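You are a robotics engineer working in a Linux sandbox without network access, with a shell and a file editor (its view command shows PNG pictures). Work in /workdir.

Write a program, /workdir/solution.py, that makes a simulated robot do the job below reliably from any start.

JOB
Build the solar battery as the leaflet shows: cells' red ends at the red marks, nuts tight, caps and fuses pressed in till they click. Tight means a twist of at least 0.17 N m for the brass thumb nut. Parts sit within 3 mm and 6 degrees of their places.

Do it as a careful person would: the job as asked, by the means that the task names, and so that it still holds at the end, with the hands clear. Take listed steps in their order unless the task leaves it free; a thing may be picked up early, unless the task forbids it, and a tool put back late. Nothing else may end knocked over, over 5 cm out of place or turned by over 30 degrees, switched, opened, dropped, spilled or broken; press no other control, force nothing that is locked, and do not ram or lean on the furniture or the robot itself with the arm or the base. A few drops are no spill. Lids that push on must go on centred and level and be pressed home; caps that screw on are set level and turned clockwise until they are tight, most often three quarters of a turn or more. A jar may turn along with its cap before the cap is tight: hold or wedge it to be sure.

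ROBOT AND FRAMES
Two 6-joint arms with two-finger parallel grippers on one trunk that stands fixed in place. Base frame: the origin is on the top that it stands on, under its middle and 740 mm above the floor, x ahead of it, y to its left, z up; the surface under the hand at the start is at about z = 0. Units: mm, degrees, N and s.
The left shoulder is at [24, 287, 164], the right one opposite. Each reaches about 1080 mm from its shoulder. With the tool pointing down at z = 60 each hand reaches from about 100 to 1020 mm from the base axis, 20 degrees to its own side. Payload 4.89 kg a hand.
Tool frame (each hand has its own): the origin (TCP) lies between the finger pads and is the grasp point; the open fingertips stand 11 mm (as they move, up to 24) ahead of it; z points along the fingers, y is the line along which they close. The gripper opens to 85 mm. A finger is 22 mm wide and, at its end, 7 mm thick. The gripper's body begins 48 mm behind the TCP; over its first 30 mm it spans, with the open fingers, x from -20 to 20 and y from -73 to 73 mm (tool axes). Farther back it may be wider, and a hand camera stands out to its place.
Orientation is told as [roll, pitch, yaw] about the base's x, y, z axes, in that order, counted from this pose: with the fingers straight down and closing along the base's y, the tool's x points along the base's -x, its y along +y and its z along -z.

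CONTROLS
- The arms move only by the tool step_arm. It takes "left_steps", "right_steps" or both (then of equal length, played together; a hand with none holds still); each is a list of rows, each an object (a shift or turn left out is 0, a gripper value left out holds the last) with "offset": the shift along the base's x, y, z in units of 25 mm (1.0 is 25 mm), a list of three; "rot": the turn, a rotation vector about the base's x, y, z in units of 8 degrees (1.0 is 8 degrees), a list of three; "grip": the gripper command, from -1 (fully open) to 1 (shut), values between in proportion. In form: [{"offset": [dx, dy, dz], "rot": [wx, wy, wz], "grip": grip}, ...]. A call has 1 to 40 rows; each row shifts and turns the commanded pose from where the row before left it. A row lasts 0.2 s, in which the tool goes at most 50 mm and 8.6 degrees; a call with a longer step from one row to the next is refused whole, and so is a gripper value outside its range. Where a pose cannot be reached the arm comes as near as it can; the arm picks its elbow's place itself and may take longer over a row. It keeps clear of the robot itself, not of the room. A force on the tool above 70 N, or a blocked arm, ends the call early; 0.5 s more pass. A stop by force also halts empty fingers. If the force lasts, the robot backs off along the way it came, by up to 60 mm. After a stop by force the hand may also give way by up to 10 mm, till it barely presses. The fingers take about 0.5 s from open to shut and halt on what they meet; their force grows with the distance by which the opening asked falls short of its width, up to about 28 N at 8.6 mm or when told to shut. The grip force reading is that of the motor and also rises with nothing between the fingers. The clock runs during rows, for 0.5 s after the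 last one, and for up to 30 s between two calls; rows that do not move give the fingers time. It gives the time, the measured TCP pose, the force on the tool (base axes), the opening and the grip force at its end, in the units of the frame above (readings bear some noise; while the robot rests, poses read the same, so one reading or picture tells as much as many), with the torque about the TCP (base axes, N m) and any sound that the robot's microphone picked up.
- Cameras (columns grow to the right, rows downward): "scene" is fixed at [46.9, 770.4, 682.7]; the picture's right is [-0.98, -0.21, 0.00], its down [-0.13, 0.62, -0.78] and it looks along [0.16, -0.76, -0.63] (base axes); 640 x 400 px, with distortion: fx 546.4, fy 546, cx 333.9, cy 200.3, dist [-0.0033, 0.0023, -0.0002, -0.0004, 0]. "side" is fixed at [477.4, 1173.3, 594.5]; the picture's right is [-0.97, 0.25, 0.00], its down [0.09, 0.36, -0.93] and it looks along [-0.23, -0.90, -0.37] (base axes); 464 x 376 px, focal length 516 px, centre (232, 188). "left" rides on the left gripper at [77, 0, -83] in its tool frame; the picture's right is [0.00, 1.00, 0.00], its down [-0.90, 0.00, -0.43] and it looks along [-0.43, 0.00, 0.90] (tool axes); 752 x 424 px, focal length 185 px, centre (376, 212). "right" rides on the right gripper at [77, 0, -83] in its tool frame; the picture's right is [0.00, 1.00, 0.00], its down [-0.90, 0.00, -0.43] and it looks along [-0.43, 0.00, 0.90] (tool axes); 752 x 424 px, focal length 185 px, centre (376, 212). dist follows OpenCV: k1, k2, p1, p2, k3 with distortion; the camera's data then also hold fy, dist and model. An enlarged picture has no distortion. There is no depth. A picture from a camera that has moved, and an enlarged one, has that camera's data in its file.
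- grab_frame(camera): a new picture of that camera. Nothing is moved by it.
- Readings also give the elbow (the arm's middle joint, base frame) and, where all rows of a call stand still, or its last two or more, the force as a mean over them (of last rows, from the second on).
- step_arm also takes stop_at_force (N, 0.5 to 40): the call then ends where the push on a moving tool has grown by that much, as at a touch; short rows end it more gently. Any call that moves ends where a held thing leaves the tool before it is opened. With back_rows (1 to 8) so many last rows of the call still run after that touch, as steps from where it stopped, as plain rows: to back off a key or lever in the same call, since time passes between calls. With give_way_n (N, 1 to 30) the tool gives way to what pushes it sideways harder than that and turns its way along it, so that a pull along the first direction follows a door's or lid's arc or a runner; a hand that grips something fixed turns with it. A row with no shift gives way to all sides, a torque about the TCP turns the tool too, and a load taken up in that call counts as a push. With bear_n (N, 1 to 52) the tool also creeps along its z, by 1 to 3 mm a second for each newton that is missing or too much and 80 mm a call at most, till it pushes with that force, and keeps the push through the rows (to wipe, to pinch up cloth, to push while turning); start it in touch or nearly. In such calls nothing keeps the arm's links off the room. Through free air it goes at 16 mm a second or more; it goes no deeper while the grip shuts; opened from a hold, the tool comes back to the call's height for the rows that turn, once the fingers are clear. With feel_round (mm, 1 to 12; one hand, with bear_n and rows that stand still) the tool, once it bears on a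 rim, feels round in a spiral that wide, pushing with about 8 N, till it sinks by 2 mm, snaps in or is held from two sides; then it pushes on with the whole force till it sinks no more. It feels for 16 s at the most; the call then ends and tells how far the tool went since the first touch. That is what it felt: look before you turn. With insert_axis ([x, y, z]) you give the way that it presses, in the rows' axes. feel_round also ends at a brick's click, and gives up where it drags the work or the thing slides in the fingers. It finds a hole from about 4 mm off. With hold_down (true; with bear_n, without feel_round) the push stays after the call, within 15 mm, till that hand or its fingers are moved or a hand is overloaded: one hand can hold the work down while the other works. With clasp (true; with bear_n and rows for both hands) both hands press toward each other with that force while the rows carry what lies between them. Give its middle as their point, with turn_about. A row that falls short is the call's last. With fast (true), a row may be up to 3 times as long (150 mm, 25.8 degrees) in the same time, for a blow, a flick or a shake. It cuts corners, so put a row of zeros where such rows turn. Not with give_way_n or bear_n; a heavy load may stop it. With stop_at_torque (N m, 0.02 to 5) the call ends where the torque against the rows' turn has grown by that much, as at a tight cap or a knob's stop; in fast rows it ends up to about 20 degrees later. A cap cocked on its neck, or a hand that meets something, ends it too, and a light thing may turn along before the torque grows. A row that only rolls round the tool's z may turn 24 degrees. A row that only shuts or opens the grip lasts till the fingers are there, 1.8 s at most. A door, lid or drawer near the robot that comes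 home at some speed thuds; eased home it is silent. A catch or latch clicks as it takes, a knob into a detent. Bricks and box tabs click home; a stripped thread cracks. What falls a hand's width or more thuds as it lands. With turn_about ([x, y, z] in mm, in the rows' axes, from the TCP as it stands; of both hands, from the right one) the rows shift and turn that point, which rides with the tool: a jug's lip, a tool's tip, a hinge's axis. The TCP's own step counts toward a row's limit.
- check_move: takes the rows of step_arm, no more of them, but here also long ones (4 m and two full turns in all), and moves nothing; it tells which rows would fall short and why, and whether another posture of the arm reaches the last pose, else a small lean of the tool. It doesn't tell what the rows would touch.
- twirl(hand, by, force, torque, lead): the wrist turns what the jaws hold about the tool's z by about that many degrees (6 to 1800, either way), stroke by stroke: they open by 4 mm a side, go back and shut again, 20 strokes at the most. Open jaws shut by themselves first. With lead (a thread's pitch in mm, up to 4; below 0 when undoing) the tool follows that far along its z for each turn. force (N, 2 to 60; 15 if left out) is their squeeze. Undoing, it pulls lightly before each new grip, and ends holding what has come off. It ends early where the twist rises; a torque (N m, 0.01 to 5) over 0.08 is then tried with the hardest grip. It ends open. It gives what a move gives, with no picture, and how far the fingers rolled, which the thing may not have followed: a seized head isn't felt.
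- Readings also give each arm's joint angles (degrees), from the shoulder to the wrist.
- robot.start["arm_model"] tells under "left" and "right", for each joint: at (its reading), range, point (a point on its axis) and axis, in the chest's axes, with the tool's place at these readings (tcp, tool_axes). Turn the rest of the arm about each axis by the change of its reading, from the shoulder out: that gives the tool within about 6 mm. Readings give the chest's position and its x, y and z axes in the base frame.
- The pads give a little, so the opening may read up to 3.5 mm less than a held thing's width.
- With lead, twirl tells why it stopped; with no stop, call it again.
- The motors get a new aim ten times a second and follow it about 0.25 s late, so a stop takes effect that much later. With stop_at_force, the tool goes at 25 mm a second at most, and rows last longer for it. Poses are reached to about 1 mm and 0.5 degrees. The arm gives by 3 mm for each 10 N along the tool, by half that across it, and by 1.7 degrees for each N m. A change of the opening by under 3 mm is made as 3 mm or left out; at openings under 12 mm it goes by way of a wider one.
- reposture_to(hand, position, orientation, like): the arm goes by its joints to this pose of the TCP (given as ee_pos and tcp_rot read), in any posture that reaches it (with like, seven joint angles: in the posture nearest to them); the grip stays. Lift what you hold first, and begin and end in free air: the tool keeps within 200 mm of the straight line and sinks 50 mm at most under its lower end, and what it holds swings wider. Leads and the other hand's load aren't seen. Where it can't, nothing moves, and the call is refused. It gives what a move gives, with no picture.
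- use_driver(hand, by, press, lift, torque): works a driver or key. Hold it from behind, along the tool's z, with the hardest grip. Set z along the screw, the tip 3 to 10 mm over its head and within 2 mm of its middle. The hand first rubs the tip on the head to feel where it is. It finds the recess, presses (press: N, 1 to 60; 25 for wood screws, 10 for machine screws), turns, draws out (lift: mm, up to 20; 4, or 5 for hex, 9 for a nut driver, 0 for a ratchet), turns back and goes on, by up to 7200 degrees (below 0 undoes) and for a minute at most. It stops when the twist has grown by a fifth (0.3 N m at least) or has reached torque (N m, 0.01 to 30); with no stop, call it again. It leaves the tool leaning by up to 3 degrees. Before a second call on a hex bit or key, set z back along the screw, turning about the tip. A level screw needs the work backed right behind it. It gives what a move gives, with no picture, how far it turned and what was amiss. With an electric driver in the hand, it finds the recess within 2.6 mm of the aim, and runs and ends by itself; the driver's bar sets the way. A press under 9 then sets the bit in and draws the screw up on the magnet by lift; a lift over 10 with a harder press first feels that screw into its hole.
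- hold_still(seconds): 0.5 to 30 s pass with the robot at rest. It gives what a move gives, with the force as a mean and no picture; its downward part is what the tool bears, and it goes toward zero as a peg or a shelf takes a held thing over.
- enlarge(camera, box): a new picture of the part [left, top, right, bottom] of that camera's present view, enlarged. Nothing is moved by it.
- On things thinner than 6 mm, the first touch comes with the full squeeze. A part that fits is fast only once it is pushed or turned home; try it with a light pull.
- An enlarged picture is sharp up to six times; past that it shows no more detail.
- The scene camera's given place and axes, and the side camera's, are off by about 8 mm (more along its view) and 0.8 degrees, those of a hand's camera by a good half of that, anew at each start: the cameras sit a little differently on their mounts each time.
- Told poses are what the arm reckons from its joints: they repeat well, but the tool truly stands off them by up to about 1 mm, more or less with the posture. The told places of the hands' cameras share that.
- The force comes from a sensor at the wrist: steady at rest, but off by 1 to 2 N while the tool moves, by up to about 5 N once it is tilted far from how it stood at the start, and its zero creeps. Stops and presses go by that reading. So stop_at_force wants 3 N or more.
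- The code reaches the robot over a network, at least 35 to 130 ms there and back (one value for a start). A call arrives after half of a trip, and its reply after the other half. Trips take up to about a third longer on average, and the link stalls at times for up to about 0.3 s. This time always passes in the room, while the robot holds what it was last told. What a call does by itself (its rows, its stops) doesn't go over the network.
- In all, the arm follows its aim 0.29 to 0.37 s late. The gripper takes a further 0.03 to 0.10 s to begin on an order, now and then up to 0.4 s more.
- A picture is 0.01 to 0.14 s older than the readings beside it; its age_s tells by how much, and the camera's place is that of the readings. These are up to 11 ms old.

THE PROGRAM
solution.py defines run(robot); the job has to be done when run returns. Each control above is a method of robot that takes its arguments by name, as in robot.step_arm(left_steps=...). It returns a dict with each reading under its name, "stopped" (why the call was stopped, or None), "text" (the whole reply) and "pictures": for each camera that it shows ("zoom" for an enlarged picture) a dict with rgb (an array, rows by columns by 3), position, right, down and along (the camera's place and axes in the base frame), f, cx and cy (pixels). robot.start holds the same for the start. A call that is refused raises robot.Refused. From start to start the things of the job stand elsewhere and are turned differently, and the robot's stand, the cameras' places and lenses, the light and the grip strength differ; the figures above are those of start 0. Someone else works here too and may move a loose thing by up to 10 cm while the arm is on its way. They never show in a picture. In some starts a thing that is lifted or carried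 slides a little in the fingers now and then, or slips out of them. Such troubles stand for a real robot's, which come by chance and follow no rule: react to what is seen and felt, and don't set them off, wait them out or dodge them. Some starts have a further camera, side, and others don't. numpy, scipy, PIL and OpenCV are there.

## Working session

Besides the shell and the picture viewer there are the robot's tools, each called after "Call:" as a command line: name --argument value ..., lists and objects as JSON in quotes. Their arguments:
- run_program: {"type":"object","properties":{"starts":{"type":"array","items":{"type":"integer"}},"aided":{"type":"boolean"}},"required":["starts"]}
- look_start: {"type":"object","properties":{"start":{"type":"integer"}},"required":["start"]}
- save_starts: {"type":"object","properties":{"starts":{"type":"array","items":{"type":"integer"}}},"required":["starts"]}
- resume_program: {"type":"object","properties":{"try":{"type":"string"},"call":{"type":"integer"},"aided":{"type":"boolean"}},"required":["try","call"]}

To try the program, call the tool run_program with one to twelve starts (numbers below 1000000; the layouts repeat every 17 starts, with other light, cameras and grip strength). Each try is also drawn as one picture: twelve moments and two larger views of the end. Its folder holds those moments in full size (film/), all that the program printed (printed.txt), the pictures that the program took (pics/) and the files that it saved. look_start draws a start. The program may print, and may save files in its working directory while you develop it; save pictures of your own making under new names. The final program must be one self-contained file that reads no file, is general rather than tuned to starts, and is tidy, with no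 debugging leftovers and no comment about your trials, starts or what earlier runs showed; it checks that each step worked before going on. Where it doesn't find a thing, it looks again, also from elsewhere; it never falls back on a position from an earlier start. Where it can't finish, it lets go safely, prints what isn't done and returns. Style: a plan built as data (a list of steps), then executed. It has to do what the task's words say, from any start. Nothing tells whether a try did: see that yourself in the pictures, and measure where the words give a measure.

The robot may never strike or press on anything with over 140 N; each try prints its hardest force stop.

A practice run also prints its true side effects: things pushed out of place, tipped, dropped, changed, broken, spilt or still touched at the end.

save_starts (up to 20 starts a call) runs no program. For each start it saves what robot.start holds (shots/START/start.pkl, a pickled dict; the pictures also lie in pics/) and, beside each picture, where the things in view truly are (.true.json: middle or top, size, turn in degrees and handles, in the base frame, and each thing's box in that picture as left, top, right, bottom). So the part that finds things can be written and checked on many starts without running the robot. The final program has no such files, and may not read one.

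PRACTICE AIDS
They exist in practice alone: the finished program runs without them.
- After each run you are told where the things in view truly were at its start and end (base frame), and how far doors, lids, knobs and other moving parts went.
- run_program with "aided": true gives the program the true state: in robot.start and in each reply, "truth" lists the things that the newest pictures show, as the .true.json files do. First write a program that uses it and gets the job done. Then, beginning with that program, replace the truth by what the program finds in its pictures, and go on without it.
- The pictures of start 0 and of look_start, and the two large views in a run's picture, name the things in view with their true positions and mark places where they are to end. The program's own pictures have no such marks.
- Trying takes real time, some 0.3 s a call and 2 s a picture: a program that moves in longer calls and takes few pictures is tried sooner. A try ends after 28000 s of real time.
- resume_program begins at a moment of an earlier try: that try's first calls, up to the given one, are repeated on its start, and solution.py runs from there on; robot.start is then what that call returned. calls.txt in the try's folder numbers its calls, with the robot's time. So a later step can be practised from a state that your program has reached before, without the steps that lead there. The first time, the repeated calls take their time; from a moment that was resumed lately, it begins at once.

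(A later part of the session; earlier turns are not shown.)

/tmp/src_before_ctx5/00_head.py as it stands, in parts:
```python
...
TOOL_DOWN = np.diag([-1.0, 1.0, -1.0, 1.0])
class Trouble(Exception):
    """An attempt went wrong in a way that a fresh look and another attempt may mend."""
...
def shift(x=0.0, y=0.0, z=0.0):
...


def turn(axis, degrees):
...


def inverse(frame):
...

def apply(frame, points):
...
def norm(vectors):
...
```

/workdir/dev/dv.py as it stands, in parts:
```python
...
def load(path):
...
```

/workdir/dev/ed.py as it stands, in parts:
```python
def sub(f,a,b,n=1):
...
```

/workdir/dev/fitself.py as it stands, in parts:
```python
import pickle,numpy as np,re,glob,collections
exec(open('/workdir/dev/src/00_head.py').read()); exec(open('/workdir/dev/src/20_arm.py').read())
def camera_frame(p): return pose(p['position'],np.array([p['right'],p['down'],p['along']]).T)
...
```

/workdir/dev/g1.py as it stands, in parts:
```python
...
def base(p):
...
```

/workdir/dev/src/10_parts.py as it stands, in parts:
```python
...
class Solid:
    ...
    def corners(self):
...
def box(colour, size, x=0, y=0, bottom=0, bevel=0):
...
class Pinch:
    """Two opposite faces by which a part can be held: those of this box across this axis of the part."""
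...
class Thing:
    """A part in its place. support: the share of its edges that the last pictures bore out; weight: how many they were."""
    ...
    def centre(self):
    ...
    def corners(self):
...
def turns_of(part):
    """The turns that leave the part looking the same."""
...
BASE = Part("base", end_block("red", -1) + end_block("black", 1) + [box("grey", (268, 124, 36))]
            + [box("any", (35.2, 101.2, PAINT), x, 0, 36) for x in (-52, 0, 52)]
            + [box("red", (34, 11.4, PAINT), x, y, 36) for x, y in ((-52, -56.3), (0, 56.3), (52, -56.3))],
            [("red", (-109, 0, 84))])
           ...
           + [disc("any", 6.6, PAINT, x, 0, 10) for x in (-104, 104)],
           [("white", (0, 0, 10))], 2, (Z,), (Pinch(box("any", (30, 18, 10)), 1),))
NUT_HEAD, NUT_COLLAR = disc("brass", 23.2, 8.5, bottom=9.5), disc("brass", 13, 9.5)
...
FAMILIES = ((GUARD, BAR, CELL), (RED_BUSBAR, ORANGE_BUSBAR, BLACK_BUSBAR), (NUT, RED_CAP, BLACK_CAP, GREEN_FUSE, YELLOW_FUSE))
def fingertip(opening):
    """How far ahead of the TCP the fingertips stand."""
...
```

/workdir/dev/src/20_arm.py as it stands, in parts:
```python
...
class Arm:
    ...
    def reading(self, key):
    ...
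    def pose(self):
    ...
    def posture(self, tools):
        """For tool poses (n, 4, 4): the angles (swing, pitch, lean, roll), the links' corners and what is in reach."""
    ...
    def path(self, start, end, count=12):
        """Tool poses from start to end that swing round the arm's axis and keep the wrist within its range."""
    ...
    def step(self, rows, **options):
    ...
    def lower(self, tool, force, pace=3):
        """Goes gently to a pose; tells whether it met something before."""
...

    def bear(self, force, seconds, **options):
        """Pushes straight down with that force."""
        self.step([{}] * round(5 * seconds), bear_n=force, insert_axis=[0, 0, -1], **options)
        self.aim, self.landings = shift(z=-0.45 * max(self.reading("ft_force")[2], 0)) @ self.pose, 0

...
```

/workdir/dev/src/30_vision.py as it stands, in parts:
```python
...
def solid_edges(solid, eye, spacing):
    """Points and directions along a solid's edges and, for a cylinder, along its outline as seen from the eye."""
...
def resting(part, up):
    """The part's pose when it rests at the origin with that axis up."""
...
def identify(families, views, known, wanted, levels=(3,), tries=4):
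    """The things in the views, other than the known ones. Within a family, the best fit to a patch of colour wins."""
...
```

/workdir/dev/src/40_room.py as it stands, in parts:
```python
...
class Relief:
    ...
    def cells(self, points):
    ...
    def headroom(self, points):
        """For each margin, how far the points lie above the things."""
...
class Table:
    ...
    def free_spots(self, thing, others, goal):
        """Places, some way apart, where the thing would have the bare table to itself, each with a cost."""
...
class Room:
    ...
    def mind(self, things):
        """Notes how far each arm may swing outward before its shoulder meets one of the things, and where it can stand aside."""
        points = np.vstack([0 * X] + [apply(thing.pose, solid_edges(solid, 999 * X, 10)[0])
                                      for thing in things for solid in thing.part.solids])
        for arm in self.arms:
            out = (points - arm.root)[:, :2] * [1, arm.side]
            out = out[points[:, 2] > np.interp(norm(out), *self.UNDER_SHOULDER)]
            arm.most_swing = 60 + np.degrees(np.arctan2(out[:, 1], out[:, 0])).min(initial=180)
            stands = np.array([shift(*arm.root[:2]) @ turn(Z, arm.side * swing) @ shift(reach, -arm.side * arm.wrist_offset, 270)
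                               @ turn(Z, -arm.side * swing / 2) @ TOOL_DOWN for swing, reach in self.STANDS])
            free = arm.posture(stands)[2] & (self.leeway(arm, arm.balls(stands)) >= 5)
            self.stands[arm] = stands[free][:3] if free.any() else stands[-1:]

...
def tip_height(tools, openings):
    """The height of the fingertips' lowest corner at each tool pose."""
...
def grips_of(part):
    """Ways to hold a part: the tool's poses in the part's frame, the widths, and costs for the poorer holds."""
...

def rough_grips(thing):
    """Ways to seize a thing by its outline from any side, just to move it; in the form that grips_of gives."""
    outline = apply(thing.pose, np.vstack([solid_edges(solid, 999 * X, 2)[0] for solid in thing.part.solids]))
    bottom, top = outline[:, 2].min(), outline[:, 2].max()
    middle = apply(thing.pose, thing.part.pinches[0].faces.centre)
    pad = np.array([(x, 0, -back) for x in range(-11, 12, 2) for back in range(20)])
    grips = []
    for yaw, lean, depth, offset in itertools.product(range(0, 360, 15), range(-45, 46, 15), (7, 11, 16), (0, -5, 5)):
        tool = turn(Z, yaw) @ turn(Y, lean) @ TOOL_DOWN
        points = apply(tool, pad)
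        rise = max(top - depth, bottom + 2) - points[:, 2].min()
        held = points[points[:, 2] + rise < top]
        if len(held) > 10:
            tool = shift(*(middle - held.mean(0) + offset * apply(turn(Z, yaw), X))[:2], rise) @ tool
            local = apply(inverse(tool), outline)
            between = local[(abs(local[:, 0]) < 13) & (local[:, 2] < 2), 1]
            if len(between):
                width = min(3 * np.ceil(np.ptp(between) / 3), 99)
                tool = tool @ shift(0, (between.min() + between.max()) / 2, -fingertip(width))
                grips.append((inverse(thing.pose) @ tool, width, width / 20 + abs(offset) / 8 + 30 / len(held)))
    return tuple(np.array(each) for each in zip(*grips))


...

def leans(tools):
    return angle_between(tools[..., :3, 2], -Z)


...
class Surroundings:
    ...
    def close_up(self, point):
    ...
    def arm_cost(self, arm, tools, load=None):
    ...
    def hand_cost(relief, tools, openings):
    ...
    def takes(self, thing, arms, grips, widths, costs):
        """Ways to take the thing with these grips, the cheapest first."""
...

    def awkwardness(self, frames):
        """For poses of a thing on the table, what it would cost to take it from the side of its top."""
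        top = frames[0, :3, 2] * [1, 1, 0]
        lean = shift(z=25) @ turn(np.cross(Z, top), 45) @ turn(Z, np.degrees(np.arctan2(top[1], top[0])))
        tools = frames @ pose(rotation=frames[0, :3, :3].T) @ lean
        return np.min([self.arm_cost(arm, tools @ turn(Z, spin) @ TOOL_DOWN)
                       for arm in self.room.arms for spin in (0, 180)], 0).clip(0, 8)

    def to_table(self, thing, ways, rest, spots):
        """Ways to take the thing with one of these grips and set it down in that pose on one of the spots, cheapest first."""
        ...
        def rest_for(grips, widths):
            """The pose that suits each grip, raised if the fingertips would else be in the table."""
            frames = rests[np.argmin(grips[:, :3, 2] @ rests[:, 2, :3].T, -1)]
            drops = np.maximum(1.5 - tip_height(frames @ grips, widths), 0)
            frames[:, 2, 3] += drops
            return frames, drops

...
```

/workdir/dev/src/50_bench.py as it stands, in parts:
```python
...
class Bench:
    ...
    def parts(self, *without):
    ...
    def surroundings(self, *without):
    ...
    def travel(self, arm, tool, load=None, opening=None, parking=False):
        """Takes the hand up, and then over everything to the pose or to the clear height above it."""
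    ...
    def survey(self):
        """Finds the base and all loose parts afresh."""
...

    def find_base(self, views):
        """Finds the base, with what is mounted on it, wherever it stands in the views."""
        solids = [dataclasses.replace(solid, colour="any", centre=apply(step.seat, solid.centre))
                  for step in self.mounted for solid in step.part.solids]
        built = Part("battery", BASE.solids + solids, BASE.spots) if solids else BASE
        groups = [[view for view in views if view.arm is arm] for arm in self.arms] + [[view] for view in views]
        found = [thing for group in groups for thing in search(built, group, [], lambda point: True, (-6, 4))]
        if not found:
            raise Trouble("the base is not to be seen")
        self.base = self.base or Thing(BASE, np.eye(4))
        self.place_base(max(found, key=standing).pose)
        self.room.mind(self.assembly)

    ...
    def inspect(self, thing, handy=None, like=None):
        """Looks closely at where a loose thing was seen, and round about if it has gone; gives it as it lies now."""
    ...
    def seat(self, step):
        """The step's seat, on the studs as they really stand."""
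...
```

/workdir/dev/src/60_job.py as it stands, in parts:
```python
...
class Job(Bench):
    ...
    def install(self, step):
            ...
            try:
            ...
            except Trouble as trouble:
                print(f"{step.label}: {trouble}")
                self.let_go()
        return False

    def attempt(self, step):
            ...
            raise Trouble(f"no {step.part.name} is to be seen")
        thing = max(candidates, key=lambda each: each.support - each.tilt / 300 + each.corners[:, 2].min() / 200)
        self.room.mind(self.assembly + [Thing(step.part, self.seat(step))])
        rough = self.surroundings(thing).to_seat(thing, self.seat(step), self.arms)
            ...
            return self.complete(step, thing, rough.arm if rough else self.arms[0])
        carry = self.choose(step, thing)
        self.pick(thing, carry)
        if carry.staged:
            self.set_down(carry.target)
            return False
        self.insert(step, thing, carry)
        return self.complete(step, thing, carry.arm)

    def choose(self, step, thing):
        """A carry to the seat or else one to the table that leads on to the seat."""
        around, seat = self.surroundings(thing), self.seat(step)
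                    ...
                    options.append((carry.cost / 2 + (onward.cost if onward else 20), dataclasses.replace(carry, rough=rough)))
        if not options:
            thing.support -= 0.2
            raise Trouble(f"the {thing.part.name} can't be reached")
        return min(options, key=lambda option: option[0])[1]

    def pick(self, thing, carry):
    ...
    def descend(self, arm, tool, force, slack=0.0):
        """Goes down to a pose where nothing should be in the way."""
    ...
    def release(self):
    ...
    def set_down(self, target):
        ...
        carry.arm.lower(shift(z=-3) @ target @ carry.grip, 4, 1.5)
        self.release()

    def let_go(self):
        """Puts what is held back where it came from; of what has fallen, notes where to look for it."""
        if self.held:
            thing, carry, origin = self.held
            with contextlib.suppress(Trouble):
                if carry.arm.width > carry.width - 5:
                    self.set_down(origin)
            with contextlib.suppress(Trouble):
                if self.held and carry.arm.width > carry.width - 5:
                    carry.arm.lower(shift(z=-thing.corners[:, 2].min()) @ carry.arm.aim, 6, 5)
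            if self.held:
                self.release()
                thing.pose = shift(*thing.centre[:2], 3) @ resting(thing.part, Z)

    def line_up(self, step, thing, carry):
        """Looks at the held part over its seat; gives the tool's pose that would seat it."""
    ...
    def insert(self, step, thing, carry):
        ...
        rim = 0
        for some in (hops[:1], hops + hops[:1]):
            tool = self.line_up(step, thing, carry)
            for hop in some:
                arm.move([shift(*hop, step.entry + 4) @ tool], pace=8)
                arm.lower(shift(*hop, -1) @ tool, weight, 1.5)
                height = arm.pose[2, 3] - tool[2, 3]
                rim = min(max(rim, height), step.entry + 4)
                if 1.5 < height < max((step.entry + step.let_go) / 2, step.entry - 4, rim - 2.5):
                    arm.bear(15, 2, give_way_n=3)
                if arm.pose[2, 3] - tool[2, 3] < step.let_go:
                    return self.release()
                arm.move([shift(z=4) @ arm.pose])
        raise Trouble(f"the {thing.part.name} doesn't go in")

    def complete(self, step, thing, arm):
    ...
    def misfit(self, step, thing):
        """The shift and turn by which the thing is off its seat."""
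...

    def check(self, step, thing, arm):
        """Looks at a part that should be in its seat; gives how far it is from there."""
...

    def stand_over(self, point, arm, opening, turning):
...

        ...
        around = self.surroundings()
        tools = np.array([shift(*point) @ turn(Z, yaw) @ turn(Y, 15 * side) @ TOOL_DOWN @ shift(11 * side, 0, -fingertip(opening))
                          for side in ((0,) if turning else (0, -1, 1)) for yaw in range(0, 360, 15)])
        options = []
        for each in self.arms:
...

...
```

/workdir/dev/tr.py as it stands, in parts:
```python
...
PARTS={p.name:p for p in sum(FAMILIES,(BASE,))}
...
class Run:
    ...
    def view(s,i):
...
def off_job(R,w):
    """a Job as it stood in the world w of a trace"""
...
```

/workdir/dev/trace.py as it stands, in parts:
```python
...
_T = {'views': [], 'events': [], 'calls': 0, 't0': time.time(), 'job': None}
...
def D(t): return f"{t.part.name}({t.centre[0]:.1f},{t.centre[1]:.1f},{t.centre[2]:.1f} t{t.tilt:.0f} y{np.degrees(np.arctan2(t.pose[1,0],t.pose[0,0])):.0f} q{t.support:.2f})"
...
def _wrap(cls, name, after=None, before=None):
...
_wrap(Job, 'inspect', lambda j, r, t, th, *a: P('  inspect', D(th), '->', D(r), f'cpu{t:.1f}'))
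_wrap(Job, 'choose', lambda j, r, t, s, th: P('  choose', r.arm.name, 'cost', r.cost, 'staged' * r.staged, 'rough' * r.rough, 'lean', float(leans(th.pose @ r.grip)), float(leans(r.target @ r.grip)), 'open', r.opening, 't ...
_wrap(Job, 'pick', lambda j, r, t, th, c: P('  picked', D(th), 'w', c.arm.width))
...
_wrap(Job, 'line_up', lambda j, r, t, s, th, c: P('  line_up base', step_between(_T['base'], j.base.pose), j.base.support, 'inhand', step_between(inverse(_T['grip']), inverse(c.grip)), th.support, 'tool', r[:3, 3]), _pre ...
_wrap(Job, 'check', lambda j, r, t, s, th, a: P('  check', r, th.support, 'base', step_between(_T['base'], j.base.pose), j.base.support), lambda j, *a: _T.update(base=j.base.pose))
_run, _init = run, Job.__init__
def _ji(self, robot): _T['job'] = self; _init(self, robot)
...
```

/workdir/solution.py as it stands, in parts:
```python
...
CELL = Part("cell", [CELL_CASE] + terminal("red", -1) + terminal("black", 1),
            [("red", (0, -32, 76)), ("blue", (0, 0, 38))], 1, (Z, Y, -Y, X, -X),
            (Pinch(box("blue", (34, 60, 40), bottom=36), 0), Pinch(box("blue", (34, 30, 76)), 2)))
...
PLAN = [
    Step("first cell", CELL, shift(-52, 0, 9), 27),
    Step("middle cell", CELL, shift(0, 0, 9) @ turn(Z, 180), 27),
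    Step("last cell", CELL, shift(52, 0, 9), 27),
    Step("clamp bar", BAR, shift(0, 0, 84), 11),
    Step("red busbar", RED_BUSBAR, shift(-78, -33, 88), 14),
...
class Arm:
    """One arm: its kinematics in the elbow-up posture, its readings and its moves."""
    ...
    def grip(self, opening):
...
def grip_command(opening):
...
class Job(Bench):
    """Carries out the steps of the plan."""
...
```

```bash
cd /workdir/dev; cat ed.py; cp -r src src_023; python3 - <<'E'
from ed import sub
J='60_job.py'; R='40_room.py'
import os
P=lambda f: f if os.path.exists(f) else f
# ---- parts
sub('10_parts.py','''[("white", (0, 0, 10))], 2, (Z,), (Pinch(box("any", (30, 18, 10)), 1),))''',
 '''[("white", (0, 0, 10))], 2, (Z,), [Pinch(box("any", (30, 18, 10), x), 1) for x in (0, -50, 50, -85, 85)])''')
# ---- room
sub(R,'''def rough_grips(thing):
    """Ways to seize a thing by its outline from any side, just to move it; in the form that grips_of gives."""
    outline = apply(thing.pose, np.vstack([solid_edges(solid, 999 * X, 2)[0] for solid in thing.part.solids]))
    bottom, top = outline[:, 2].min(), outline[:, 2].max()
''','''def edge_points(thing):
    return apply(thing.pose, np.vstack([solid_edges(solid, 999 * X, 2)[0] for solid in thing.part.solids]))


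def rough_grips(thing):
    """Ways to seize a thing by its outline from any side, just to move it; in the form that grips_of gives."""
    outline = edge_points(thing)
    bottom, top = max(outline[:, 2].min(), 0), outline[:, 2].max()
''')
sub(R,'''width / 20 + abs(offset) / 8 + 30 / len(held)))''','''width / 20 + abs(offset) / 8 + 90 / len(held)))''')
sub(R,'''        points = np.vstack([0 * X] + [apply(thing.pose, solid_edges(solid, 999 * X, 10)[0])
                                      for thing in things for solid in thing.part.solids])
''','''        points = np.vstack([0 * X] + [edge_points(thing) for thing in things])
''')
sub(R,'''def leans(tools):''','''def pokes(point, opening, slants):
    """Tool poses with the fingertips at a point; at a slant, it is their lower edge that is there."""
    return np.array([shift(*point) @ turn(Z, yaw) @ turn(Y, slant) @ TOOL_DOWN @ shift(11 * np.sign(slant), 0, -fingertip(opening))
                     for slant in slants for yaw in range(0, 360, 15)])


def leans(tools):''')
sub(R,'''    def awkwardness(self, frames):''','''    def to_open(self, thing):
        """How to drag a thing by its top to where it can be gripped: the arm, its pose on the thing and the shift; or None."""
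        relief, outline = self.close_up(thing.centre), edge_points(thing)
        clearance = cv2.distanceTransform(np.uint8(relief.levels[0] < max(outline[:, 2].min(), 0) + 3), cv2.DIST_L2, 3)
        ends = []
        for heading in range(0, 360, 15):
            track = np.outer(np.arange(0, 121, 5), apply(turn(Z, heading), X))
            room = clearance[tuple(np.moveaxis(relief.cells(outline + track[:, None]), -1, 0))]
            free = np.logical_and.accumulate(np.diff((room == 0).sum(1), prepend=len(outline)) <= 0)
            ends += [(min(room[index].min(), 30) - index / 2, track[index]) for index in np.flatnonzero(free)[4:]]
        moves = []
        for _, move in sorted(ends, key=lambda end: -end[0]):
            if len(moves) < 8 and all(norm(move - other) > 25 for other in moves):
                moves.append(move)
        top = apply(thing.pose, thing.part.pinches[0].faces.centre) * [1, 1, 0] + outline[:, 2].max() * Z
        tools = pokes(top, 0, (0, -15, 15, -30, 30, -45, 45))
        options = [(np.inf, None)]
        for move in moves:
            onward = self.takes(Thing(thing.part, shift(*move) @ thing.pose), self.room.arms, *grips_of(thing.part))
            hand = np.max([self.hand_cost(relief, shift(*share * move) @ tools, (0,)) for share in (0, 0.3, 0.65, 1)], 0)
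            for arm in self.room.arms if onward else ():
                costs = hand + np.maximum(self.arm_cost(arm, tools), self.arm_cost(arm, shift(*move) @ tools))
                options.append((costs.min() + onward[0].cost + norm(move) / 100, (arm, tools[costs.argmin()], move)))
        return min(options, key=lambda option: option[0])[1]

    def awkwardness(self, frames):''')
# ---- job
sub(J,'''                print(f"{step.label}: {trouble}")
                self.let_go()
''','''                print(f"{step.label}: {trouble}")
                self.recover(step)
''')
sub(J,'''        thing = max(candidates, key=lambda each: each.support - each.tilt / 300 + each.corners[:, 2].min() / 200)
''','''        thing = max(candidates, key=lambda each: each.support - each.tilt / 300 + self.on_base(each))
''')
sub(J,'''        carry = self.choose(step, thing)
        self.pick(thing, carry)
''','''        carry = self.choose(step, thing)
        if (carry is None or carry.rough) and self.drag(thing):
            return False
        if carry is None:
            thing.support -= 0.2
            raise Trouble(f"the {thing.part.name} can't be reached")
        self.pick(thing, carry)
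''')
sub(J,'''        """A carry to the seat or else one to the table that leads on to the seat."""''','''        """A carry to the seat or else one to the table that leads on to the seat; None if no grip reaches the thing."""''')
sub(J,'''        if not options:
            thing.support -= 0.2
            raise Trouble(f"the {thing.part.name} can't be reached")
        return min(options, key=lambda option: option[0])[1]
''','''        return min(options, key=lambda option: option[0])[1] if options else None

    def drag(self, thing):
        """Draws a thing out of a tight spot with shut fingers bearing on its top; tells whether there was a way to try."""
        way = None if self.on_base(thing) or thing.part.radius > 50 else self.surroundings(thing).to_open(thing)
        if way is None:
            return False
        arm, tool, move = way
        self.travel(arm, tool, opening=0)
        self.descend(arm, shift(z=8) @ tool, 6)
        arm.lower(shift(z=-4) @ tool, 4, 1.5)
        arm.shunned.append((tool, 1.5))
        arm.bear(7, 1)
        arm.bear(7, norm(move) / 15, move)
        thing.pose = shift(*move) @ thing.pose
        return True
''')
sub(J,'''    def let_go(self):
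        """Puts what is held back where it came from; of what has fallen, notes where to look for it."""
''','''    def recover(self, step):
        """Puts what is held back where it came from; looks for it if it has fallen."""
''')
sub(J,'''                self.release()
                thing.pose = shift(*thing.centre[:2], 3) @ resting(thing.part, Z)
''','''                self.release()
                self.seek(step, thing)

    def seek(self, step, thing):
        """Looks for a fallen part in its seat and round where it fell; failing that, calls for a fresh survey."""
        fall = self.surroundings(thing).close_up(thing.centre).headroom(edge_points(thing))[0].min()
        thing.pose = shift(z=-fall) @ thing.pose
        with contextlib.suppress(Trouble):
            if norm(self.misfit(step, thing)[:2]) < 20:
                self.check(step, thing)
        try:
            self.inspect(thing)
        except Trouble:
            self.loose = []
''')
sub(J,'''        rim = 0
        for some in (hops[:1], hops + hops[:1]):
            tool = self.line_up(step, thing, carry)
            for hop in some:
                arm.move([shift(*hop, step.entry + 4) @ tool], pace=8)
                arm.lower(shift(*hop, -1) @ tool, weight, 1.5)
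                height = arm.pose[2, 3] - tool[2, 3]
                rim = min(max(rim, height), step.entry + 4)
                if 1.5 < height < max((step.entry + step.let_go) / 2, step.entry - 4, rim - 2.5):
                    arm.bear(15, 2, give_way_n=3)
                if arm.pose[2, 3] - tool[2, 3] < step.let_go:
                    return self.release()
                arm.move([shift(z=4) @ arm.pose])
''','''        heights = []
        for some in (hops[:1], hops + hops[:1]):
            tool = self.line_up(step, thing, carry)
            self.descend(arm, shift(z=step.entry + 4) @ tool, 10, slack=4)
            for hop in some:
                arm.move([shift(*hop, step.entry + 4) @ tool], pace=8)
                arm.lower(shift(*hop, -1) @ tool, weight, 1.5)
                heights.append(arm.pose[2, 3] - tool[2, 3])
                rim = np.median(heights)
                if 1.5 < heights[-1] < max((step.entry + step.let_go) / 2, step.entry - 4, rim - 2.5):
                    arm.bear(15, 2, give_way_n=3)
                if arm.pose[2, 3] - tool[2, 3] < step.let_go + np.clip(rim - step.entry - 0.5, 0, 3):
                    return self.release()
                arm.move([shift(z=4) @ arm.pose])
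                if arm.reading("ft_force")[2] < -weight - 4:
                    return self.release()
''')
sub(J,'''    def check(self, step, thing, arm):''','''    def check(self, step, thing, arm=None):''')
sub(J,'''        tools = np.array([shift(*point) @ turn(Z, yaw) @ turn(Y, 15 * side) @ TOOL_DOWN @ shift(11 * side, 0, -fingertip(opening))
                          for side in ((0,) if turning else (0, -1, 1)) for yaw in range(0, 360, 15)])
''','''        tools = pokes(point, opening, (0,) if turning else (0, -15, 15))
''')
sub('20_arm.py','''    def bear(self, force, seconds, **options):
        """Pushes straight down with that force."""
        self.step([{}] * round(5 * seconds), bear_n=force, insert_axis=[0, 0, -1], **options)
''','''    def bear(self, force, seconds, slide=0 * X, **options):
        """Pushes straight down with that force, shifting by slide meanwhile."""
        count = min(round(5 * seconds), 40)
        self.step([{"offset": list(slide / count / 25)}] * count, bear_n=force, insert_axis=[0, 0, -1], **options)
''')
sub('50_bench.py','''    def find_base(self, views):''','''    def on_base(self, thing):
        return (abs(apply(inverse(self.base.pose), thing.centre)) < BASE.corners.max(0))[:2].all()

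    def find_base(self, views):''')
E
grep -n "def sub" -A8 ed.py | head -3; grep -n "let_go()" src/*.py
```

```text
def sub(f,a,b,n=1):
    f='/workdir/dev/src/'+f if '/' not in f else f
    s=open(f).read(); assert s.count(a)>=1,(f,a); assert n==0 or s.count(a)==1,('many',a); open(f,'w').write(s.replace(a,b))
1:def sub(f,a,b,n=1):
2-    f='/workdir/dev/src/'+f if '/' not in f else f
3-    s=open(f).read(); assert s.count(a)>=1,(f,a); assert n==0 or s.count(a)==1,('many',a); open(f,'w').write(s.replace(a,b))
```

```bash
cd /workdir/dev; python3 - <<'E'
from ed import sub
T='/workdir/dev/trace.py'
sub(T,"lambda j, r, t, s, th: P('  choose', r.arm.name,","lambda j, r, t, s, th: P('  choose None') if r is None else P('  choose', r.arm.name,")
sub(T,"lambda j, r, t, s, th, a: P('  check',","lambda j, r, t, s, th, a=None: P('  check',")
sub(T,"_run, _init = run, Job.__init__","""_wrap(Job, 'drag', lambda j, r, t, th: P('  drag', r, D(th), f'cpu{t:.1f}'))
_wrap(Job, 'seek', lambda j, r, t, s, th: P('  seek done', len(j.loose)), lambda j, s, th: P('  seek', D(th)))
_rng = None
_carry_to, _move = Job.carry_to, Arm.move
def _ct(j, target):
    global _rng
    if 'DEV_DROP' in globals() and not _T.get('recovering'):
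        _rng = _rng or np.random.default_rng(int(abs(j.base.pose[0, 3]) * 1e4))
        key = (len(j.mounted), 'n')
        if _T.get(key, 0) < 2 and _rng.random() < DEV_DROP: _T['drop'] = True; _T[key] = _T.get(key, 0) + 1
    try: return _carry_to(j, target)
    finally: _T['drop'] = False
def _mv(arm, tools, **k):
    if _T.get('drop') and k.get('pace') == 30 and _T['job'].held and _T['job'].held[1].arm is arm:
        _T['drop'] = False
        rows = arm.rows(tools, 30, 8.2); left = np.cumsum([25 * norm(np.array(r['offset'])) for r in rows][::-1])[::-1]
        at = left[0] * _rng.random() if _rng.random() < 0.6 else min(left[0], 140) * _rng.random()
        cut = int(np.clip((left > at).sum(), 1, len(rows) - 1)); rows = rows[:cut + 2]
        rows[cut - 1]['grip'] = grip_command(arm.width + 12)
        P('  INJECT', at, left[0])
        for i in range(0, len(rows), 40): arm.step(rows[i:i + 40])
        arm.aim, arm.landings = arm.pose, 1
        arm.grip(0)
        raise Trouble('what was held has slipped out')
    return _move(arm, tools, **k)
Job.carry_to, Arm.move = _ct, _mv
_recover, _install = Job.recover, Job.install
def _rec(j, s):
    _T['recovering'] = True
    try: return _recover(j, s)
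    finally: _T['recovering'] = False
def _ins(j, s):
    r = _install(j, s)
    if not r and 'DEV_DROP' in globals(): P('FAILED', s.label, out=True); return s.part is not CELL
    return r
Job.recover, Job.install = _rec, _ins
_run, _init = run, Job.__init__""")
E
cat > mk.sh <<'E'
#!/bin/sh
# mk.sh [steps] [drop probability]: dev build with tracer
cd /workdir; cat dev/src/*.py dev/trace.py > solution.py; [ -n "$1" ] && echo "DEV_STEPS=$1" >> solution.py; [ -n "$2" ] && echo "DEV_DROP=$2" >> solution.py; python3 -m py_compile solution.py
E
cat dv.py | head -20; cat > t32.py <<'E'
from tr import *
import time
for run,vi,name in (('023_start131',129,'yellow fuse'),('023_start131',133,'yellow fuse'),('023_start123',None,'green fuse'),('022_start109',None,'yellow fuse'),('022_start109',None,'thumb nut'),('023_start127',56,'clamp bar')):
    R=Run(run)
    if vi is None:
        ws=[w for n,w in R.E if n=='choose' and w['loose'][-1][0]==name]; w=ws[0] if name!='thumb nut' else [w for w in ws if w['loose'][-1][2]>0 and abs(w['loose'][-1][1][2,2])<0.3][0]
    else: w=R.V[vi]['world']
    j=off_job(R,w); th=[t for t in j.loose if t.part.name==name][-1]
    step=next(s for s in PLAN if s.part is th.part and s not in j.mounted)
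    t=time.time(); c=j.choose(step,th); t1=time.time(); way=j.surroundings(th).to_open(th) if th.part.radius<50 else None
    print(run,th.centre.round(),round(th.tilt),c and (c.arm.name,round(c.cost,1),c.staged,c.rough,round(leans(th.pose@c.grip)),c.opening,(th.pose@c.grip)[:3,3].round()),way and (way[0].name,way[1][:3,3].round(),round(leans(way[1])),way[2].round()),round(t1-t,1),round(time.time()-t1,1))
E
python3 t32.py
```

```text
"""offline helpers: load logs as Views, overlays"""
import pickle,sys,glob,time,numpy as np,cv2
sys.path.insert(0,'/workdir/dev')
from mont import mont,gam
for f in sorted(glob.glob('/workdir/dev/src/*.py')): exec(compile(open(f).read(),f,'exec'))
class FakeArm: pass
def load(path):
    L=pickle.load(open(path,'rb')); arms={}; V=[]
    for z in L:
        h=z['hand']; r=z['read']; T=pose(r[h+'_ee_pos'],Rotation.from_euler('xyz',r[h+'_tcp_rot'],degrees=True).as_matrix())@TOOL_DOWN
        if h not in arms: a=arms[h]=FakeArm(); a.name=h; a.mount=inverse(T)@camera_frame(z); a.table_colour=np.float32([90,95,90])
        a=arms[h]; a.pose=T; a.width=r[h+'_gripper_width']; v=View(a,z); v.tag=z.get('tag'); v.truth=z.get('truth') or []; V.append(v)
    for h,a in arms.items(): a.table_colour=table_colour([v.rgb for v in V if v.arm is a])
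    return V,arms
def draw(v,things,k=1,crop=None,others=None,group=False):
    im=gam(v.rgb); pts=[]
    for t in ([things] if group else [[t] for t in things]):
        o=Outline(v,t,[x for x in (others or things) if x not in t])
        if len(o.points): pts+=[(u,w) for u,w in zip(v.project(apply(t[0].pose,o.points)),o.weights)]
    off=np.zeros(2)
023_start131 [ 502. -205.    4.] 78 ('right', np.float64(6.8), True, True, 15, np.float64(44.0), array([ 500., -214.,   27.])) None 3.0 1.0
023_start131 [ 523. -199.    5.] 90 None ('right', array([ 522., -205.,   34.]), 0, array([-19.,  -5.,   0.])) 0.8 1.2
023_start123 [ 448. -205.    5.] 90 ('right', np.float64(6.7), True, True, 15, np.float64(58.0), array([ 446., -204.,   27.])) ('right', array([ 443., -202.,   34.]), 0, array([50.,  0.,  0.])) 1.7 0.9
022_start109 [495. 147.   4.] 90 ('right', np.float64(6.6), True, True, 0, np.float64(55.0), array([496., 149.,  25.])) ('right', array([492., 152.,  33.]), 0, array([-12., -43.,   0.])) 1.5 0.8
022_start109 [190. 415.  11.] 85 None None 0.9 0.8
023_start127 [ 403. -320.   11.] 2 ('right', np.float64(3.8), False, False, 2, np.float64(26.0), array([ 452., -315.,   32.])) None 0.4 0.0
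```

```bash
cd /workdir/dev; cat > t33.py <<'E'
from tr import *
R=Run('022_start109')
w=[w for n,w in R.E if n=='choose' and w['loose'][-1][0]=='thumb nut' and norm(w['loose'][-1][1][:2,3]-[190,415])<15][0]
j=off_job(R,w); th=j.loose[-1]; print(th.centre,th.tilt,th.pose[:3,2],j.base.centre,[a.most_swing for a in j.arms],[(t.part.name,t.pose[:3,3].round(),t.part.solids[0].half) for t in j.table.fixtures])
print([(t.part.name,t.centre.round()) for t in j.loose])
ar=j.surroundings(th)
for ms in (None,160):
    if ms: j.arms[0].most_swing=ms
    for g in (grips_of(th.part),rough_grips(th)):
        T=ar.takes(th,j.arms,*g); print(len(T),[(c.arm.name,round(c.cost,1),round(leans(th.pose@c.grip)),c.arm.posture((th.pose@c.grip)[None])[0].round()) for c in T[:3]])
    step=next(s for s in PLAN if s.part is th.part and s not in j.mounted)
    c=j.choose(step,th); print(c and (c.cost,c.rough), ar.to_open(th))
E
python3 t33.py; grep -B1 -A12 'rough' ../runs/022_start109/trace.txt | head -22 | cut -c1-170
```

```text
[189.54158847 415.24069992  10.88811899] 84.66137542010824 [-0.83874824 -0.53651151  0.09304181] [394.0626543  255.63134032  50.24928912] [np.float64(240.0), np.float64(240.0)] [('tray', array([366., 546.,   0.]), array([134., 154.,   3.])), ('tray', array([366.,  -8.,   0.]), array([ 76., 154.,   3.])), ('leaflet', array([540., 276.,   0.]), array([150., 254.,   4.]))]
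[('guard', array([ 366., -126.,   36.])), ('yellow fuse', array([496., 147.,   3.])), ('green fuse', array([449.,  40.,  24.])), ('red cap', array([345.,  40.,  15.])), ('black cap', array([418.,  20.,  15.])), ('thumb nut', array([190., 415.,  11.]))]
0 []
52 [('left', np.float64(4.2), 45, array([[  8., -38.,  26., -29.]])), ('left', np.float64(4.4), 45, array([[ 16., -41.,  22., -23.]])), ('left', np.float64(4.6), 45, array([[ 25., -42.,  17., -18.]]))]
None None
0 []
52 [('left', np.float64(4.2), 45, array([[  8., -38.,  26., -29.]])), ('left', np.float64(4.4), 45, array([[ 16., -41.,  22., -23.]])), ('left', np.float64(4.6), 45, array([[ 25., -42.,  17., -18.]]))]
None None
[c667 v139]   inspect thumb nut(189.9,416.0,10.0 t90 y-60 q0.51) -> thumb nut(189.5,415.2,10.9 t85 y-57 q0.76) cpu1.7
[c667 v139]   choose left cost 6.58 staged rough lean 45.00 10.29 open 37.00 to [224.1,148.,10.7] cpu1.8
[c669 v139]      l step_ 12  [195.6,409.7,156.3] [-0.3,45.,-45.1] F [-0.2,1.7,-1.2] w 37.10
[c670 v139]      l step_ 19 {'stop_at_force': 8} [195.8,409.6,62.5] [-0.1,45.2,-45.] F [0.,2.1,-1.2] w 37.10
[c672 v140]      l step_ 6 {'stop_at_force': 6} [195.2,409.3,38.1] [0.3,44.8,-45.6] F [0.6,2.4,-1.] w 37.10
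[c673 v140]      l step_ 1  [195.1,409.2,38.] [0.3,44.8,-45.6] F [0.7,2.5,-1.] w 18.00
[c673 v140]   picked thumb nut(189.6,414.8,10.9 t85 y-58 q0.70) w 18.00
[c674 v140]      l step_ 7  [194.9,408.7,169.5] [0.3,44.8,-45.5] F [0.2,1.9,-2.1] w 18.00
[c676 v140]      l step_ 12  [208.9,148.3,166.3] [-10.2,1.1,-15.1] F [0.2,1.2,-1.8] w 18.00
[c677 v140]      l step_ 24 {'stop_at_force': 8} [208.7,148.3,48.8] [-10.3,1.,-15.2] F [1.2,0.6,-1.7] w 18.00
[c678 v140]      l step_ 11 {'stop_at_force': 4} [208.8,148.4,35.2] [-10.3,1.,-14.7] F [0.7,0.1,-1.1] w 18.00 stopped in row 11 (left hand): FORCE; the commanded pose now
[c679 v140]      l step_ 1  [208.8,148.4,35.1] [-10.3,1.,-14.7] F [0.5,0.5,-1.2] w 23.00
[c679 v140] attempt done False cpu4
[c679 v140] == nut 6
--
[c894 v182]   inspect yellow fuse(495.8,146.9,2.9 t90 y-150 q0.66) -> yellow fuse(495.1,146.9,4.1 t90 y-151 q0.80) cpu3.7
[c894 v182]   choose left cost 5.80 staged rough lean 15.00 15.00 open 52.00 to [135.2,117.3,4.5] cpu1.3
[c896 v182]      l step_ 12  [497.4,148.3,157.1] [-0.3,15.4,29.9] F [1.1,0.4,-2.2] w 51.80
[c897 v182]      l step_ 23 {'stop_at_force': 8} [497.6,148.2,46.8] [-0.3,15.4,29.9] F [0.,1.3,-1.8] w 51.80
[c899 v183]      l step_ 5 {'stop_at_force': 6} [497.9,148.3,26.3] [-0.2,14.9,29.4] F [0.7,0.7,-1.7] w 51.80
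[c900 v183]      l step_ 1  [498.,148.4,26.3] [-0.2,14.9,29.4] F [0.4,0.1,-1.5] w 32.00
[c900 v183]   picked yellow fuse(495.4,146.7,3.6 t90 y-151 q0.77) w 32.00
```

```bash
cd /workdir/dev; cat >> t33.py <<'E'
spots=j.table.free_spots(th,j.parts(th),j.seat(step)[:3,3]); print([(p.round(),round(c,1)) for p,c in spots])
rest=shift(*-th.centre[:2],-th.corners[:,2].min())@th.pose
g=rough_grips(th); print(len(ar.to_table(th,g,rest,spots)))
rests=rest@turns_of(th.part)
for c in ar.takes(th,j.arms,*g)[:3]:
    fr=rests[np.argmin(c.grip[:3,2]@rests[:,2,:3].T)]; T=fr@c.grip; print(leans(T),T[2,1],tip_height(T,c.width))
E
python3 t33.py | tail -5
```

```text
[(array([220., 240.,   0.]), np.float64(1.1)), (array([220., 140.,   0.]), np.float64(1.3)), (array([180., 340.,   0.]), np.float64(1.4)), (array([120., 200.,   0.]), np.float64(1.6)), (array([140.,  80.,   0.]), np.float64(1.7)), (array([140., 540.,   0.]), np.float64(2.0)), (array([140., -20.,   0.]), np.float64(2.0)), (array([ 140., -120.,    0.]), np.float64(2.5)), (array([140., 700.,   0.]), np.float64(2.7)), (array([360., 760.,   0.]), np.float64(2.8))]
0
20.77695563305204 -0.34803118619701645 1.3314149019762826
29.859565879501215 -0.34482046551046475 0.7527000427762909
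37.2989057626499 -0.42606186624317266 -0.3276605433725095
```

```bash
cd /workdir/dev; python3 - <<'E'
from ed import sub
sub('40_room.py','''            frames = rests[np.argmin(grips[:, :3, 2] @ rests[:, 2, :3].T, -1)]
''','''            frames = rests[np.argmin(grips[:, :3, 2] @ rests[:, 2, :3].T + 2 * abs(grips[:, :3, 1] @ rests[:, 2, :3].T), -1)]
''')
E
python3 t33.py | tail -6 | head -1; cat > t34.py <<'E'
from tr import *
R=Run('023_start131'); j=off_job(R,R.V[129]['world']); th=[t for t in j.loose if t.part.name=='yellow fuse'][-1]; self=j.surroundings(th); thing=th
relief, outline = self.close_up(thing.centre), edge_points(thing)
clearance = cv2.distanceTransform(np.uint8(relief.levels[0] < max(outline[:, 2].min(), 0) + 3), cv2.DIST_L2, 3)
for heading in range(60, 130, 15):
    track = np.outer(np.arange(0, 121, 10), apply(turn(Z, heading), X))
    room = clearance[tuple(np.moveaxis(relief.cells(outline + track[:, None]), -1, 0))]
    print(heading,(room==0).sum(1),room.min(1).round())
for m in ((0,20,0),(-5,40,0),(0,80,0)):
    print(m,[(round(c.cost,1),round(leans(th.pose@c.grip))) for c in self.takes(Thing(thing.part, shift(*m) @ thing.pose), self.room.arms, *grips_of(thing.part))[:2]])
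print(th.pose.round(2))
E
python3 t34.py
```

```text
(np.float64(8.572726642813073), True) None
60 [  2   0   0   0  46  88 119 151 174 196 216 216 216] [0. 9. 6. 1. 0. 0. 0. 0. 0. 0. 0. 0. 0.]
75 [  2   0   0   0   0   0   3  30  53  74  92 108 124] [ 0. 10. 11.  8.  6.  3.  0.  0.  0.  0.  0.  0.  0.]
90 [2 0 0 0 0 0 0 0 0 0 0 0 0] [ 0. 10. 15. 15. 15. 15. 15. 15. 15. 15. 15. 15. 15.]
105 [2 0 0 0 0 0 0 0 0 0 0 0 6] [ 0. 10. 19. 22. 20. 17. 14. 12. 10.  8.  5.  2.  0.]
120 [  2   0   0   0   0   0   0  20  42  65  97 128 170] [ 0.  9. 17. 15. 11.  6.  1.  0.  0.  0.  0.  0.  0.]
(0, 20, 0) []
(-5, 40, 0) []
(0, 80, 0) []
[[ 9.3000e-01  3.0000e-02 -3.6000e-01  5.0387e+02]
 [-3.6000e-01  2.2000e-01 -9.1000e-01 -2.0036e+02]
 [ 5.0000e-02  9.8000e-01  2.1000e-01  2.7900e+00]
 [ 0.0000e+00  0.0000e+00  0.0000e+00  1.0000e+00]]
```

```bash
cd /workdir; awk '/== green fuse/{n++} n>=1' runs/023_start123/trace.txt | awk '/== yellow/{exit} 1' | grep -v '^   [a-z]' | grep -v 'step_ [0-9]*  \[.*w 8[45]\.[0-9]*' | cut -c1-210 | head -42; grep -m1 -B4 -A2 'passed its limit' runs/023_start123/trace.txt | cut -c1-200
```

```text
[c738 v158] == green fuse
[c744 v160]   inspect green fuse(447.6,-205.0,3.6 t90 y-126 q0.61) -> green fuse(447.5,-205.0,4.8 t90 y-128 q0.68) cpu1.2
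[c744 v160]   choose right cost 5.69 staged rough lean 15.00 15.00 open 58.00 to [237.9,-134.9,4.5] cpu1.3
[c746 v160]      r step_ 24  [446.1,-203.3,158.1] [0.1,15.,-90.1] F [0.8,2.,1.5] w 58.30
[c747 v160]      r step_ 23 {'stop_at_force': 8} [446.1,-203.6,47.2] [0.1,14.9,-90.1] F [1.3,2.1,1.3] w 58.30
[c749 v161]      r step_ 4 {'stop_at_force': 6} [445.7,-204.2,28.2] [-0.3,14.5,-88.7] F [1.2,2.2,1.8] w 58.30
[c750 v161]      r step_ 1  [445.5,-203.8,28.3] [-0.6,14.8,-88.8] F [0.8,2.,1.7] w 40.50 stops so far: 1, the hardest at 70 N stopped in row 1 (right hand): the force on the tool passed its limit at 70 N (the r
[c750 v161]   picked green fuse(447.4,-205.6,5.0 t90 y-126 q0.53) w 40.50
[c751 v161]      r step_ 7  [445.8,-204.7,159.9] [-0.3,14.7,-88.8] F [0.9,2.1,0.9] w 40.50 stops so far: 1, the hardest at 70 N
[c753 v161]      r step_ 24  [240.4,-141.9,159.4] [-0.2,14.7,59.8] F [1.6,0.3,1.] w 40.50 stops so far: 1, the hardest at 70 N
[c754 v161]      r step_ 24 {'stop_at_force': 8} [240.,-142.2,39.6] [-0.1,14.8,59.8] F [1.4,0.1,1.4] w 40.50 stops so far: 1, the hardest at 70 N
[c755 v161]      r step_ 10 {'stop_at_force': 4} [240.3,-142.1,24.6] [-0.1,14.8,59.8] F [0.9,0.1,1.8] w 40.50 stops so far: 1, the hardest at 70 N
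[c756 v161]      r step_ 1  [240.3,-142.2,24.5] [-0.1,14.8,59.8] F [1.,0.2,1.6] w 45.10 stops so far: 1, the hardest at 70 N
[c756 v161] attempt done False cpu3
[c756 v161] == green fuse
[c757 v161]      r step_ 7  [240.2,-142.1,156.5] [-0.1,14.7,59.8] F [1.1,-0.5,0.] w 45.10 stops so far: 1, the hardest at 70 N
[c769 v165]   ! inspect the green fuse is not where it was
[c769 v165]   ! attempt the green fuse is not where it was
[c769 v165] == green fuse
[c809 v177] survey cpu25 base(427.8,-38.2,50.6 t0 y87 q0.83) back 536.00 3 
[c815 v179]   inspect green fuse(452.5,-198.0,4.3 t90 y-114 q0.71) -> green fuse(452.3,-198.6,5.6 t91 y-114 q0.64) cpu1.3
[c815 v179]   choose right cost 5.62 staged rough lean 15.00 15.00 open 58.00 to [240.6,-145.5,4.9] cpu1.4
[c817 v179]      r step_ 12  [451.4,-199.4,157.] [0.,-15.2,90.1] F [1.2,1.7,1.4] w 58.30 stops so far: 1, the hardest at 70 N
[c818 v179]      r step_ 22 {'stop_at_force': 8} [451.3,-199.3,46.7] [0.,-15.3,90.1] F [1.1,2.1,2.2] w 58.30 stops so far: 1, the hardest at 70 N
[c820 v180]      r step_ 5 {'stop_at_force': 6} [450.7,-200.1,26.3] [-1.3,-15.9,90.] F [1.2,2.,1.9] w 58.30 stops so far: 1, the hardest at 70 N
[c821 v180]      r step_ 1  [451.1,-200.3,29.9] [-1.7,-15.8,90.] F [-0.6,0.2,12.] w 22.90 stops so far: 1, the hardest at 70 N
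[c821 v180]   picked green fuse(452.4,-199.0,5.0 t91 y-114 q0.75) w 22.90
[c822 v180]      r step_ 7  [450.6,-200.3,161.2] [-1.4,-16.,90.] F [1.3,2.1,0.8] w 22.90 stops so far: 1, the hardest at 70 N
[c824 v180]      r step_ 12  [238.5,-139.4,160.3] [0.,-14.7,30.1] F [1.7,1.4,0.4] w 22.90 stops so far: 1, the hardest at 70 N
[c825 v180]      r step_ 24 {'stop_at_force': 8} [238.9,-139.2,43.] [0.,-14.7,30.1] F [1.3,1.1,1.] w 22.90 stops so far: 1, the hardest at 70 N
[c826 v180]      r step_ 11 {'stop_at_force': 4} [239.,-139.3,30.7] [0.,-14.7,30.1] F [1.2,1.1,1.6] w 22.90 stops so far: 1, the hardest at 70 N stopped in row 11 (right hand): FORCE; the commanded pose now lie
[c827 v180]      r step_ 1  [239.,-139.3,30.7] [0.,-14.7,30.1] F [1.5,0.9,1.3] w 27.50 stops so far: 1, the hardest at 70 N
[c827 v180] attempt done False cpu28
[c827 v180] == green fuse
[c828 v180]      r step_ 7  [238.6,-139.1,156.8] [0.,-14.7,30.1] F [1.,0.7,0.5] w 27.50 stops so far: 1, the hardest at 70 N
[c834 v182]   inspect green fuse(240.2,-139.9,5.7 t91 y-173 q0.75) -> green fuse(239.5,-142.0,5.0 t90 y-151 q0.70) cpu1.5
[c834 v182]   choose right cost 6.25   lean 45.02 45.00 open 44.00 to [386.3,-145.2,84.] cpu0.8
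[c836 v182]      r step_ 12  [229.5,-124.1,155.6] [0.,45.,119.3] F [2.3,-3.4,-0.7] w 44.40 stops so far: 1, the hardest at 70 N
[c837 v182]      r step_ 22 {'stop_at_force': 8} [229.5,-124.4,47.3] [0.,45.,119.3] F [1.8,-2.9,-0.5] w 44.40 stops so far: 1, the hardest at 70 N
[c839 v183]      r step_ 5 {'stop_at_force': 6} [229.4,-124.8,27.6] [-0.3,43.9,118.6] F [2.2,-3.2,-0.5] w 44.40 stops so far: 1, the hardest at 70 N
[c840 v183]      r step_ 1  [229.4,-124.8,27.6] [-0.3,43.9,118.6] F [2.2,-3.8,-0.2] w 29.30 stops so far: 1, the hardest at 70 N
[c840 v183]   picked green fuse(239.4,-141.9,5.3 t89 y-151 q0.54) w 29.30
[c744 v160]   choose right cost 5.69 staged rough lean 15.00 15.00 open 58.00 to [237.9,-134.9,4.5] cpu1.3
[c746 v160]      r step_ 24  [446.1,-203.3,158.1] [0.1,15.,-90.1] F [0.8,2.,1.5] w 58.30
[c747 v160]      r step_ 23 {'stop_at_force': 8} [446.1,-203.6,47.2] [0.1,14.9,-90.1] F [1.3,2.1,1.3] w 58.30
[c749 v161]      r step_ 4 {'stop_at_force': 6} [445.7,-204.2,28.2] [-0.3,14.5,-88.7] F [1.2,2.2,1.8] w 58.30
[c750 v161]      r step_ 1  [445.5,-203.8,28.3] [-0.6,14.8,-88.8] F [0.8,2.,1.7] w 40.50 stops so far: 1, the hardest at 70 N stopped in row 1 (right hand): the force on the tool passed its limit at 7
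[c750 v161]   picked green fuse(447.4,-205.6,5.0 t90 y-126 q0.53) w 40.50
[c751 v161]      r step_ 7  [445.8,-204.7,159.9] [-0.3,14.7,-88.8] F [0.9,2.1,0.9] w 40.50 stops so far: 1, the hardest at 70 N
```

```bash
cd /workdir/dev; cat > t35.py <<'E'
from tr import *
import glob
for d in sorted(glob.glob('/workdir/runs/02[23]_*')):
    name=d.split('/')[-1]; R=None
    E=pickle.load(open(d+'/trace.pkl','rb'))['events']
    for k,(n,w) in enumerate(E):
        if n=='inspect' and w['loose'] and 'fuse' in w['loose'][-1][0]:
            nm,p,q=w['loose'][-1]; t=Thing(PARTS[nm],p)
            if 60<t.tilt<86 or 94<t.tilt<100:
                R=R or Run(name); V=[R.view(w['nviews']-2),R.view(w['nviews']-1)]
                A,L=R.things(w); oth=A+L[:-1]
                f=identify([FAMILIES[2]],V,oth,lambda pt:norm((pt-t.centre)[:2])<40,[3],12)
                print(name[9:],nm,t.centre.round(1),round(t.tilt),round(q,2),'low',t.corners[:,2].min().round(1),'| id',[(round(x.tilt),round(x.support,2),x.corners[:,2].min().round(1)) for x in f])
E
python3 t35.py
```

```text
101 yellow fuse [140.7  19.4   4.1] 78 0.73 low -1.7 | id [(90, np.float64(0.72), np.float64(0.6))]
102 green fuse [ 476.4 -192.9    5.3] 81 0.63 low -0.2 | id [(90, np.float64(0.61), np.float64(-1.0))]
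105 yellow fuse [ 486.5 -186.5    5.5] 83 0.63 low 0.0 | id []
107 green fuse [199.3 115.2   4.9] 78 0.77 low -1.2 | id [(90, np.float64(0.78), np.float64(0.9))]
131 yellow fuse [ 501.9 -205.4    4. ] 78 0.67 low -2.3 | id [(90, np.float64(0.66), np.float64(0.7))]
131 yellow fuse [ 522.7 -199.2    6.3] 85 0.72 low 1.2 | id [(90, np.float64(0.7), np.float64(0.9)), (90, np.float64(0.55), np.float64(8.6))]
131 yellow fuse [ 522.9 -199.4    6.5] 84 0.71 low 1.4 | id [(90, np.float64(0.69), np.float64(1.1)), (90, np.float64(0.55), np.float64(8.9))]
131 yellow fuse [ 523.  -199.4    5.9] 85 0.71 low 0.7 | id [(90, np.float64(0.7), np.float64(0.6))]
131 yellow fuse [ 523.  -199.4    5.8] 84 0.71 low 0.7 | id [(90, np.float64(0.69), np.float64(0.4))]
```

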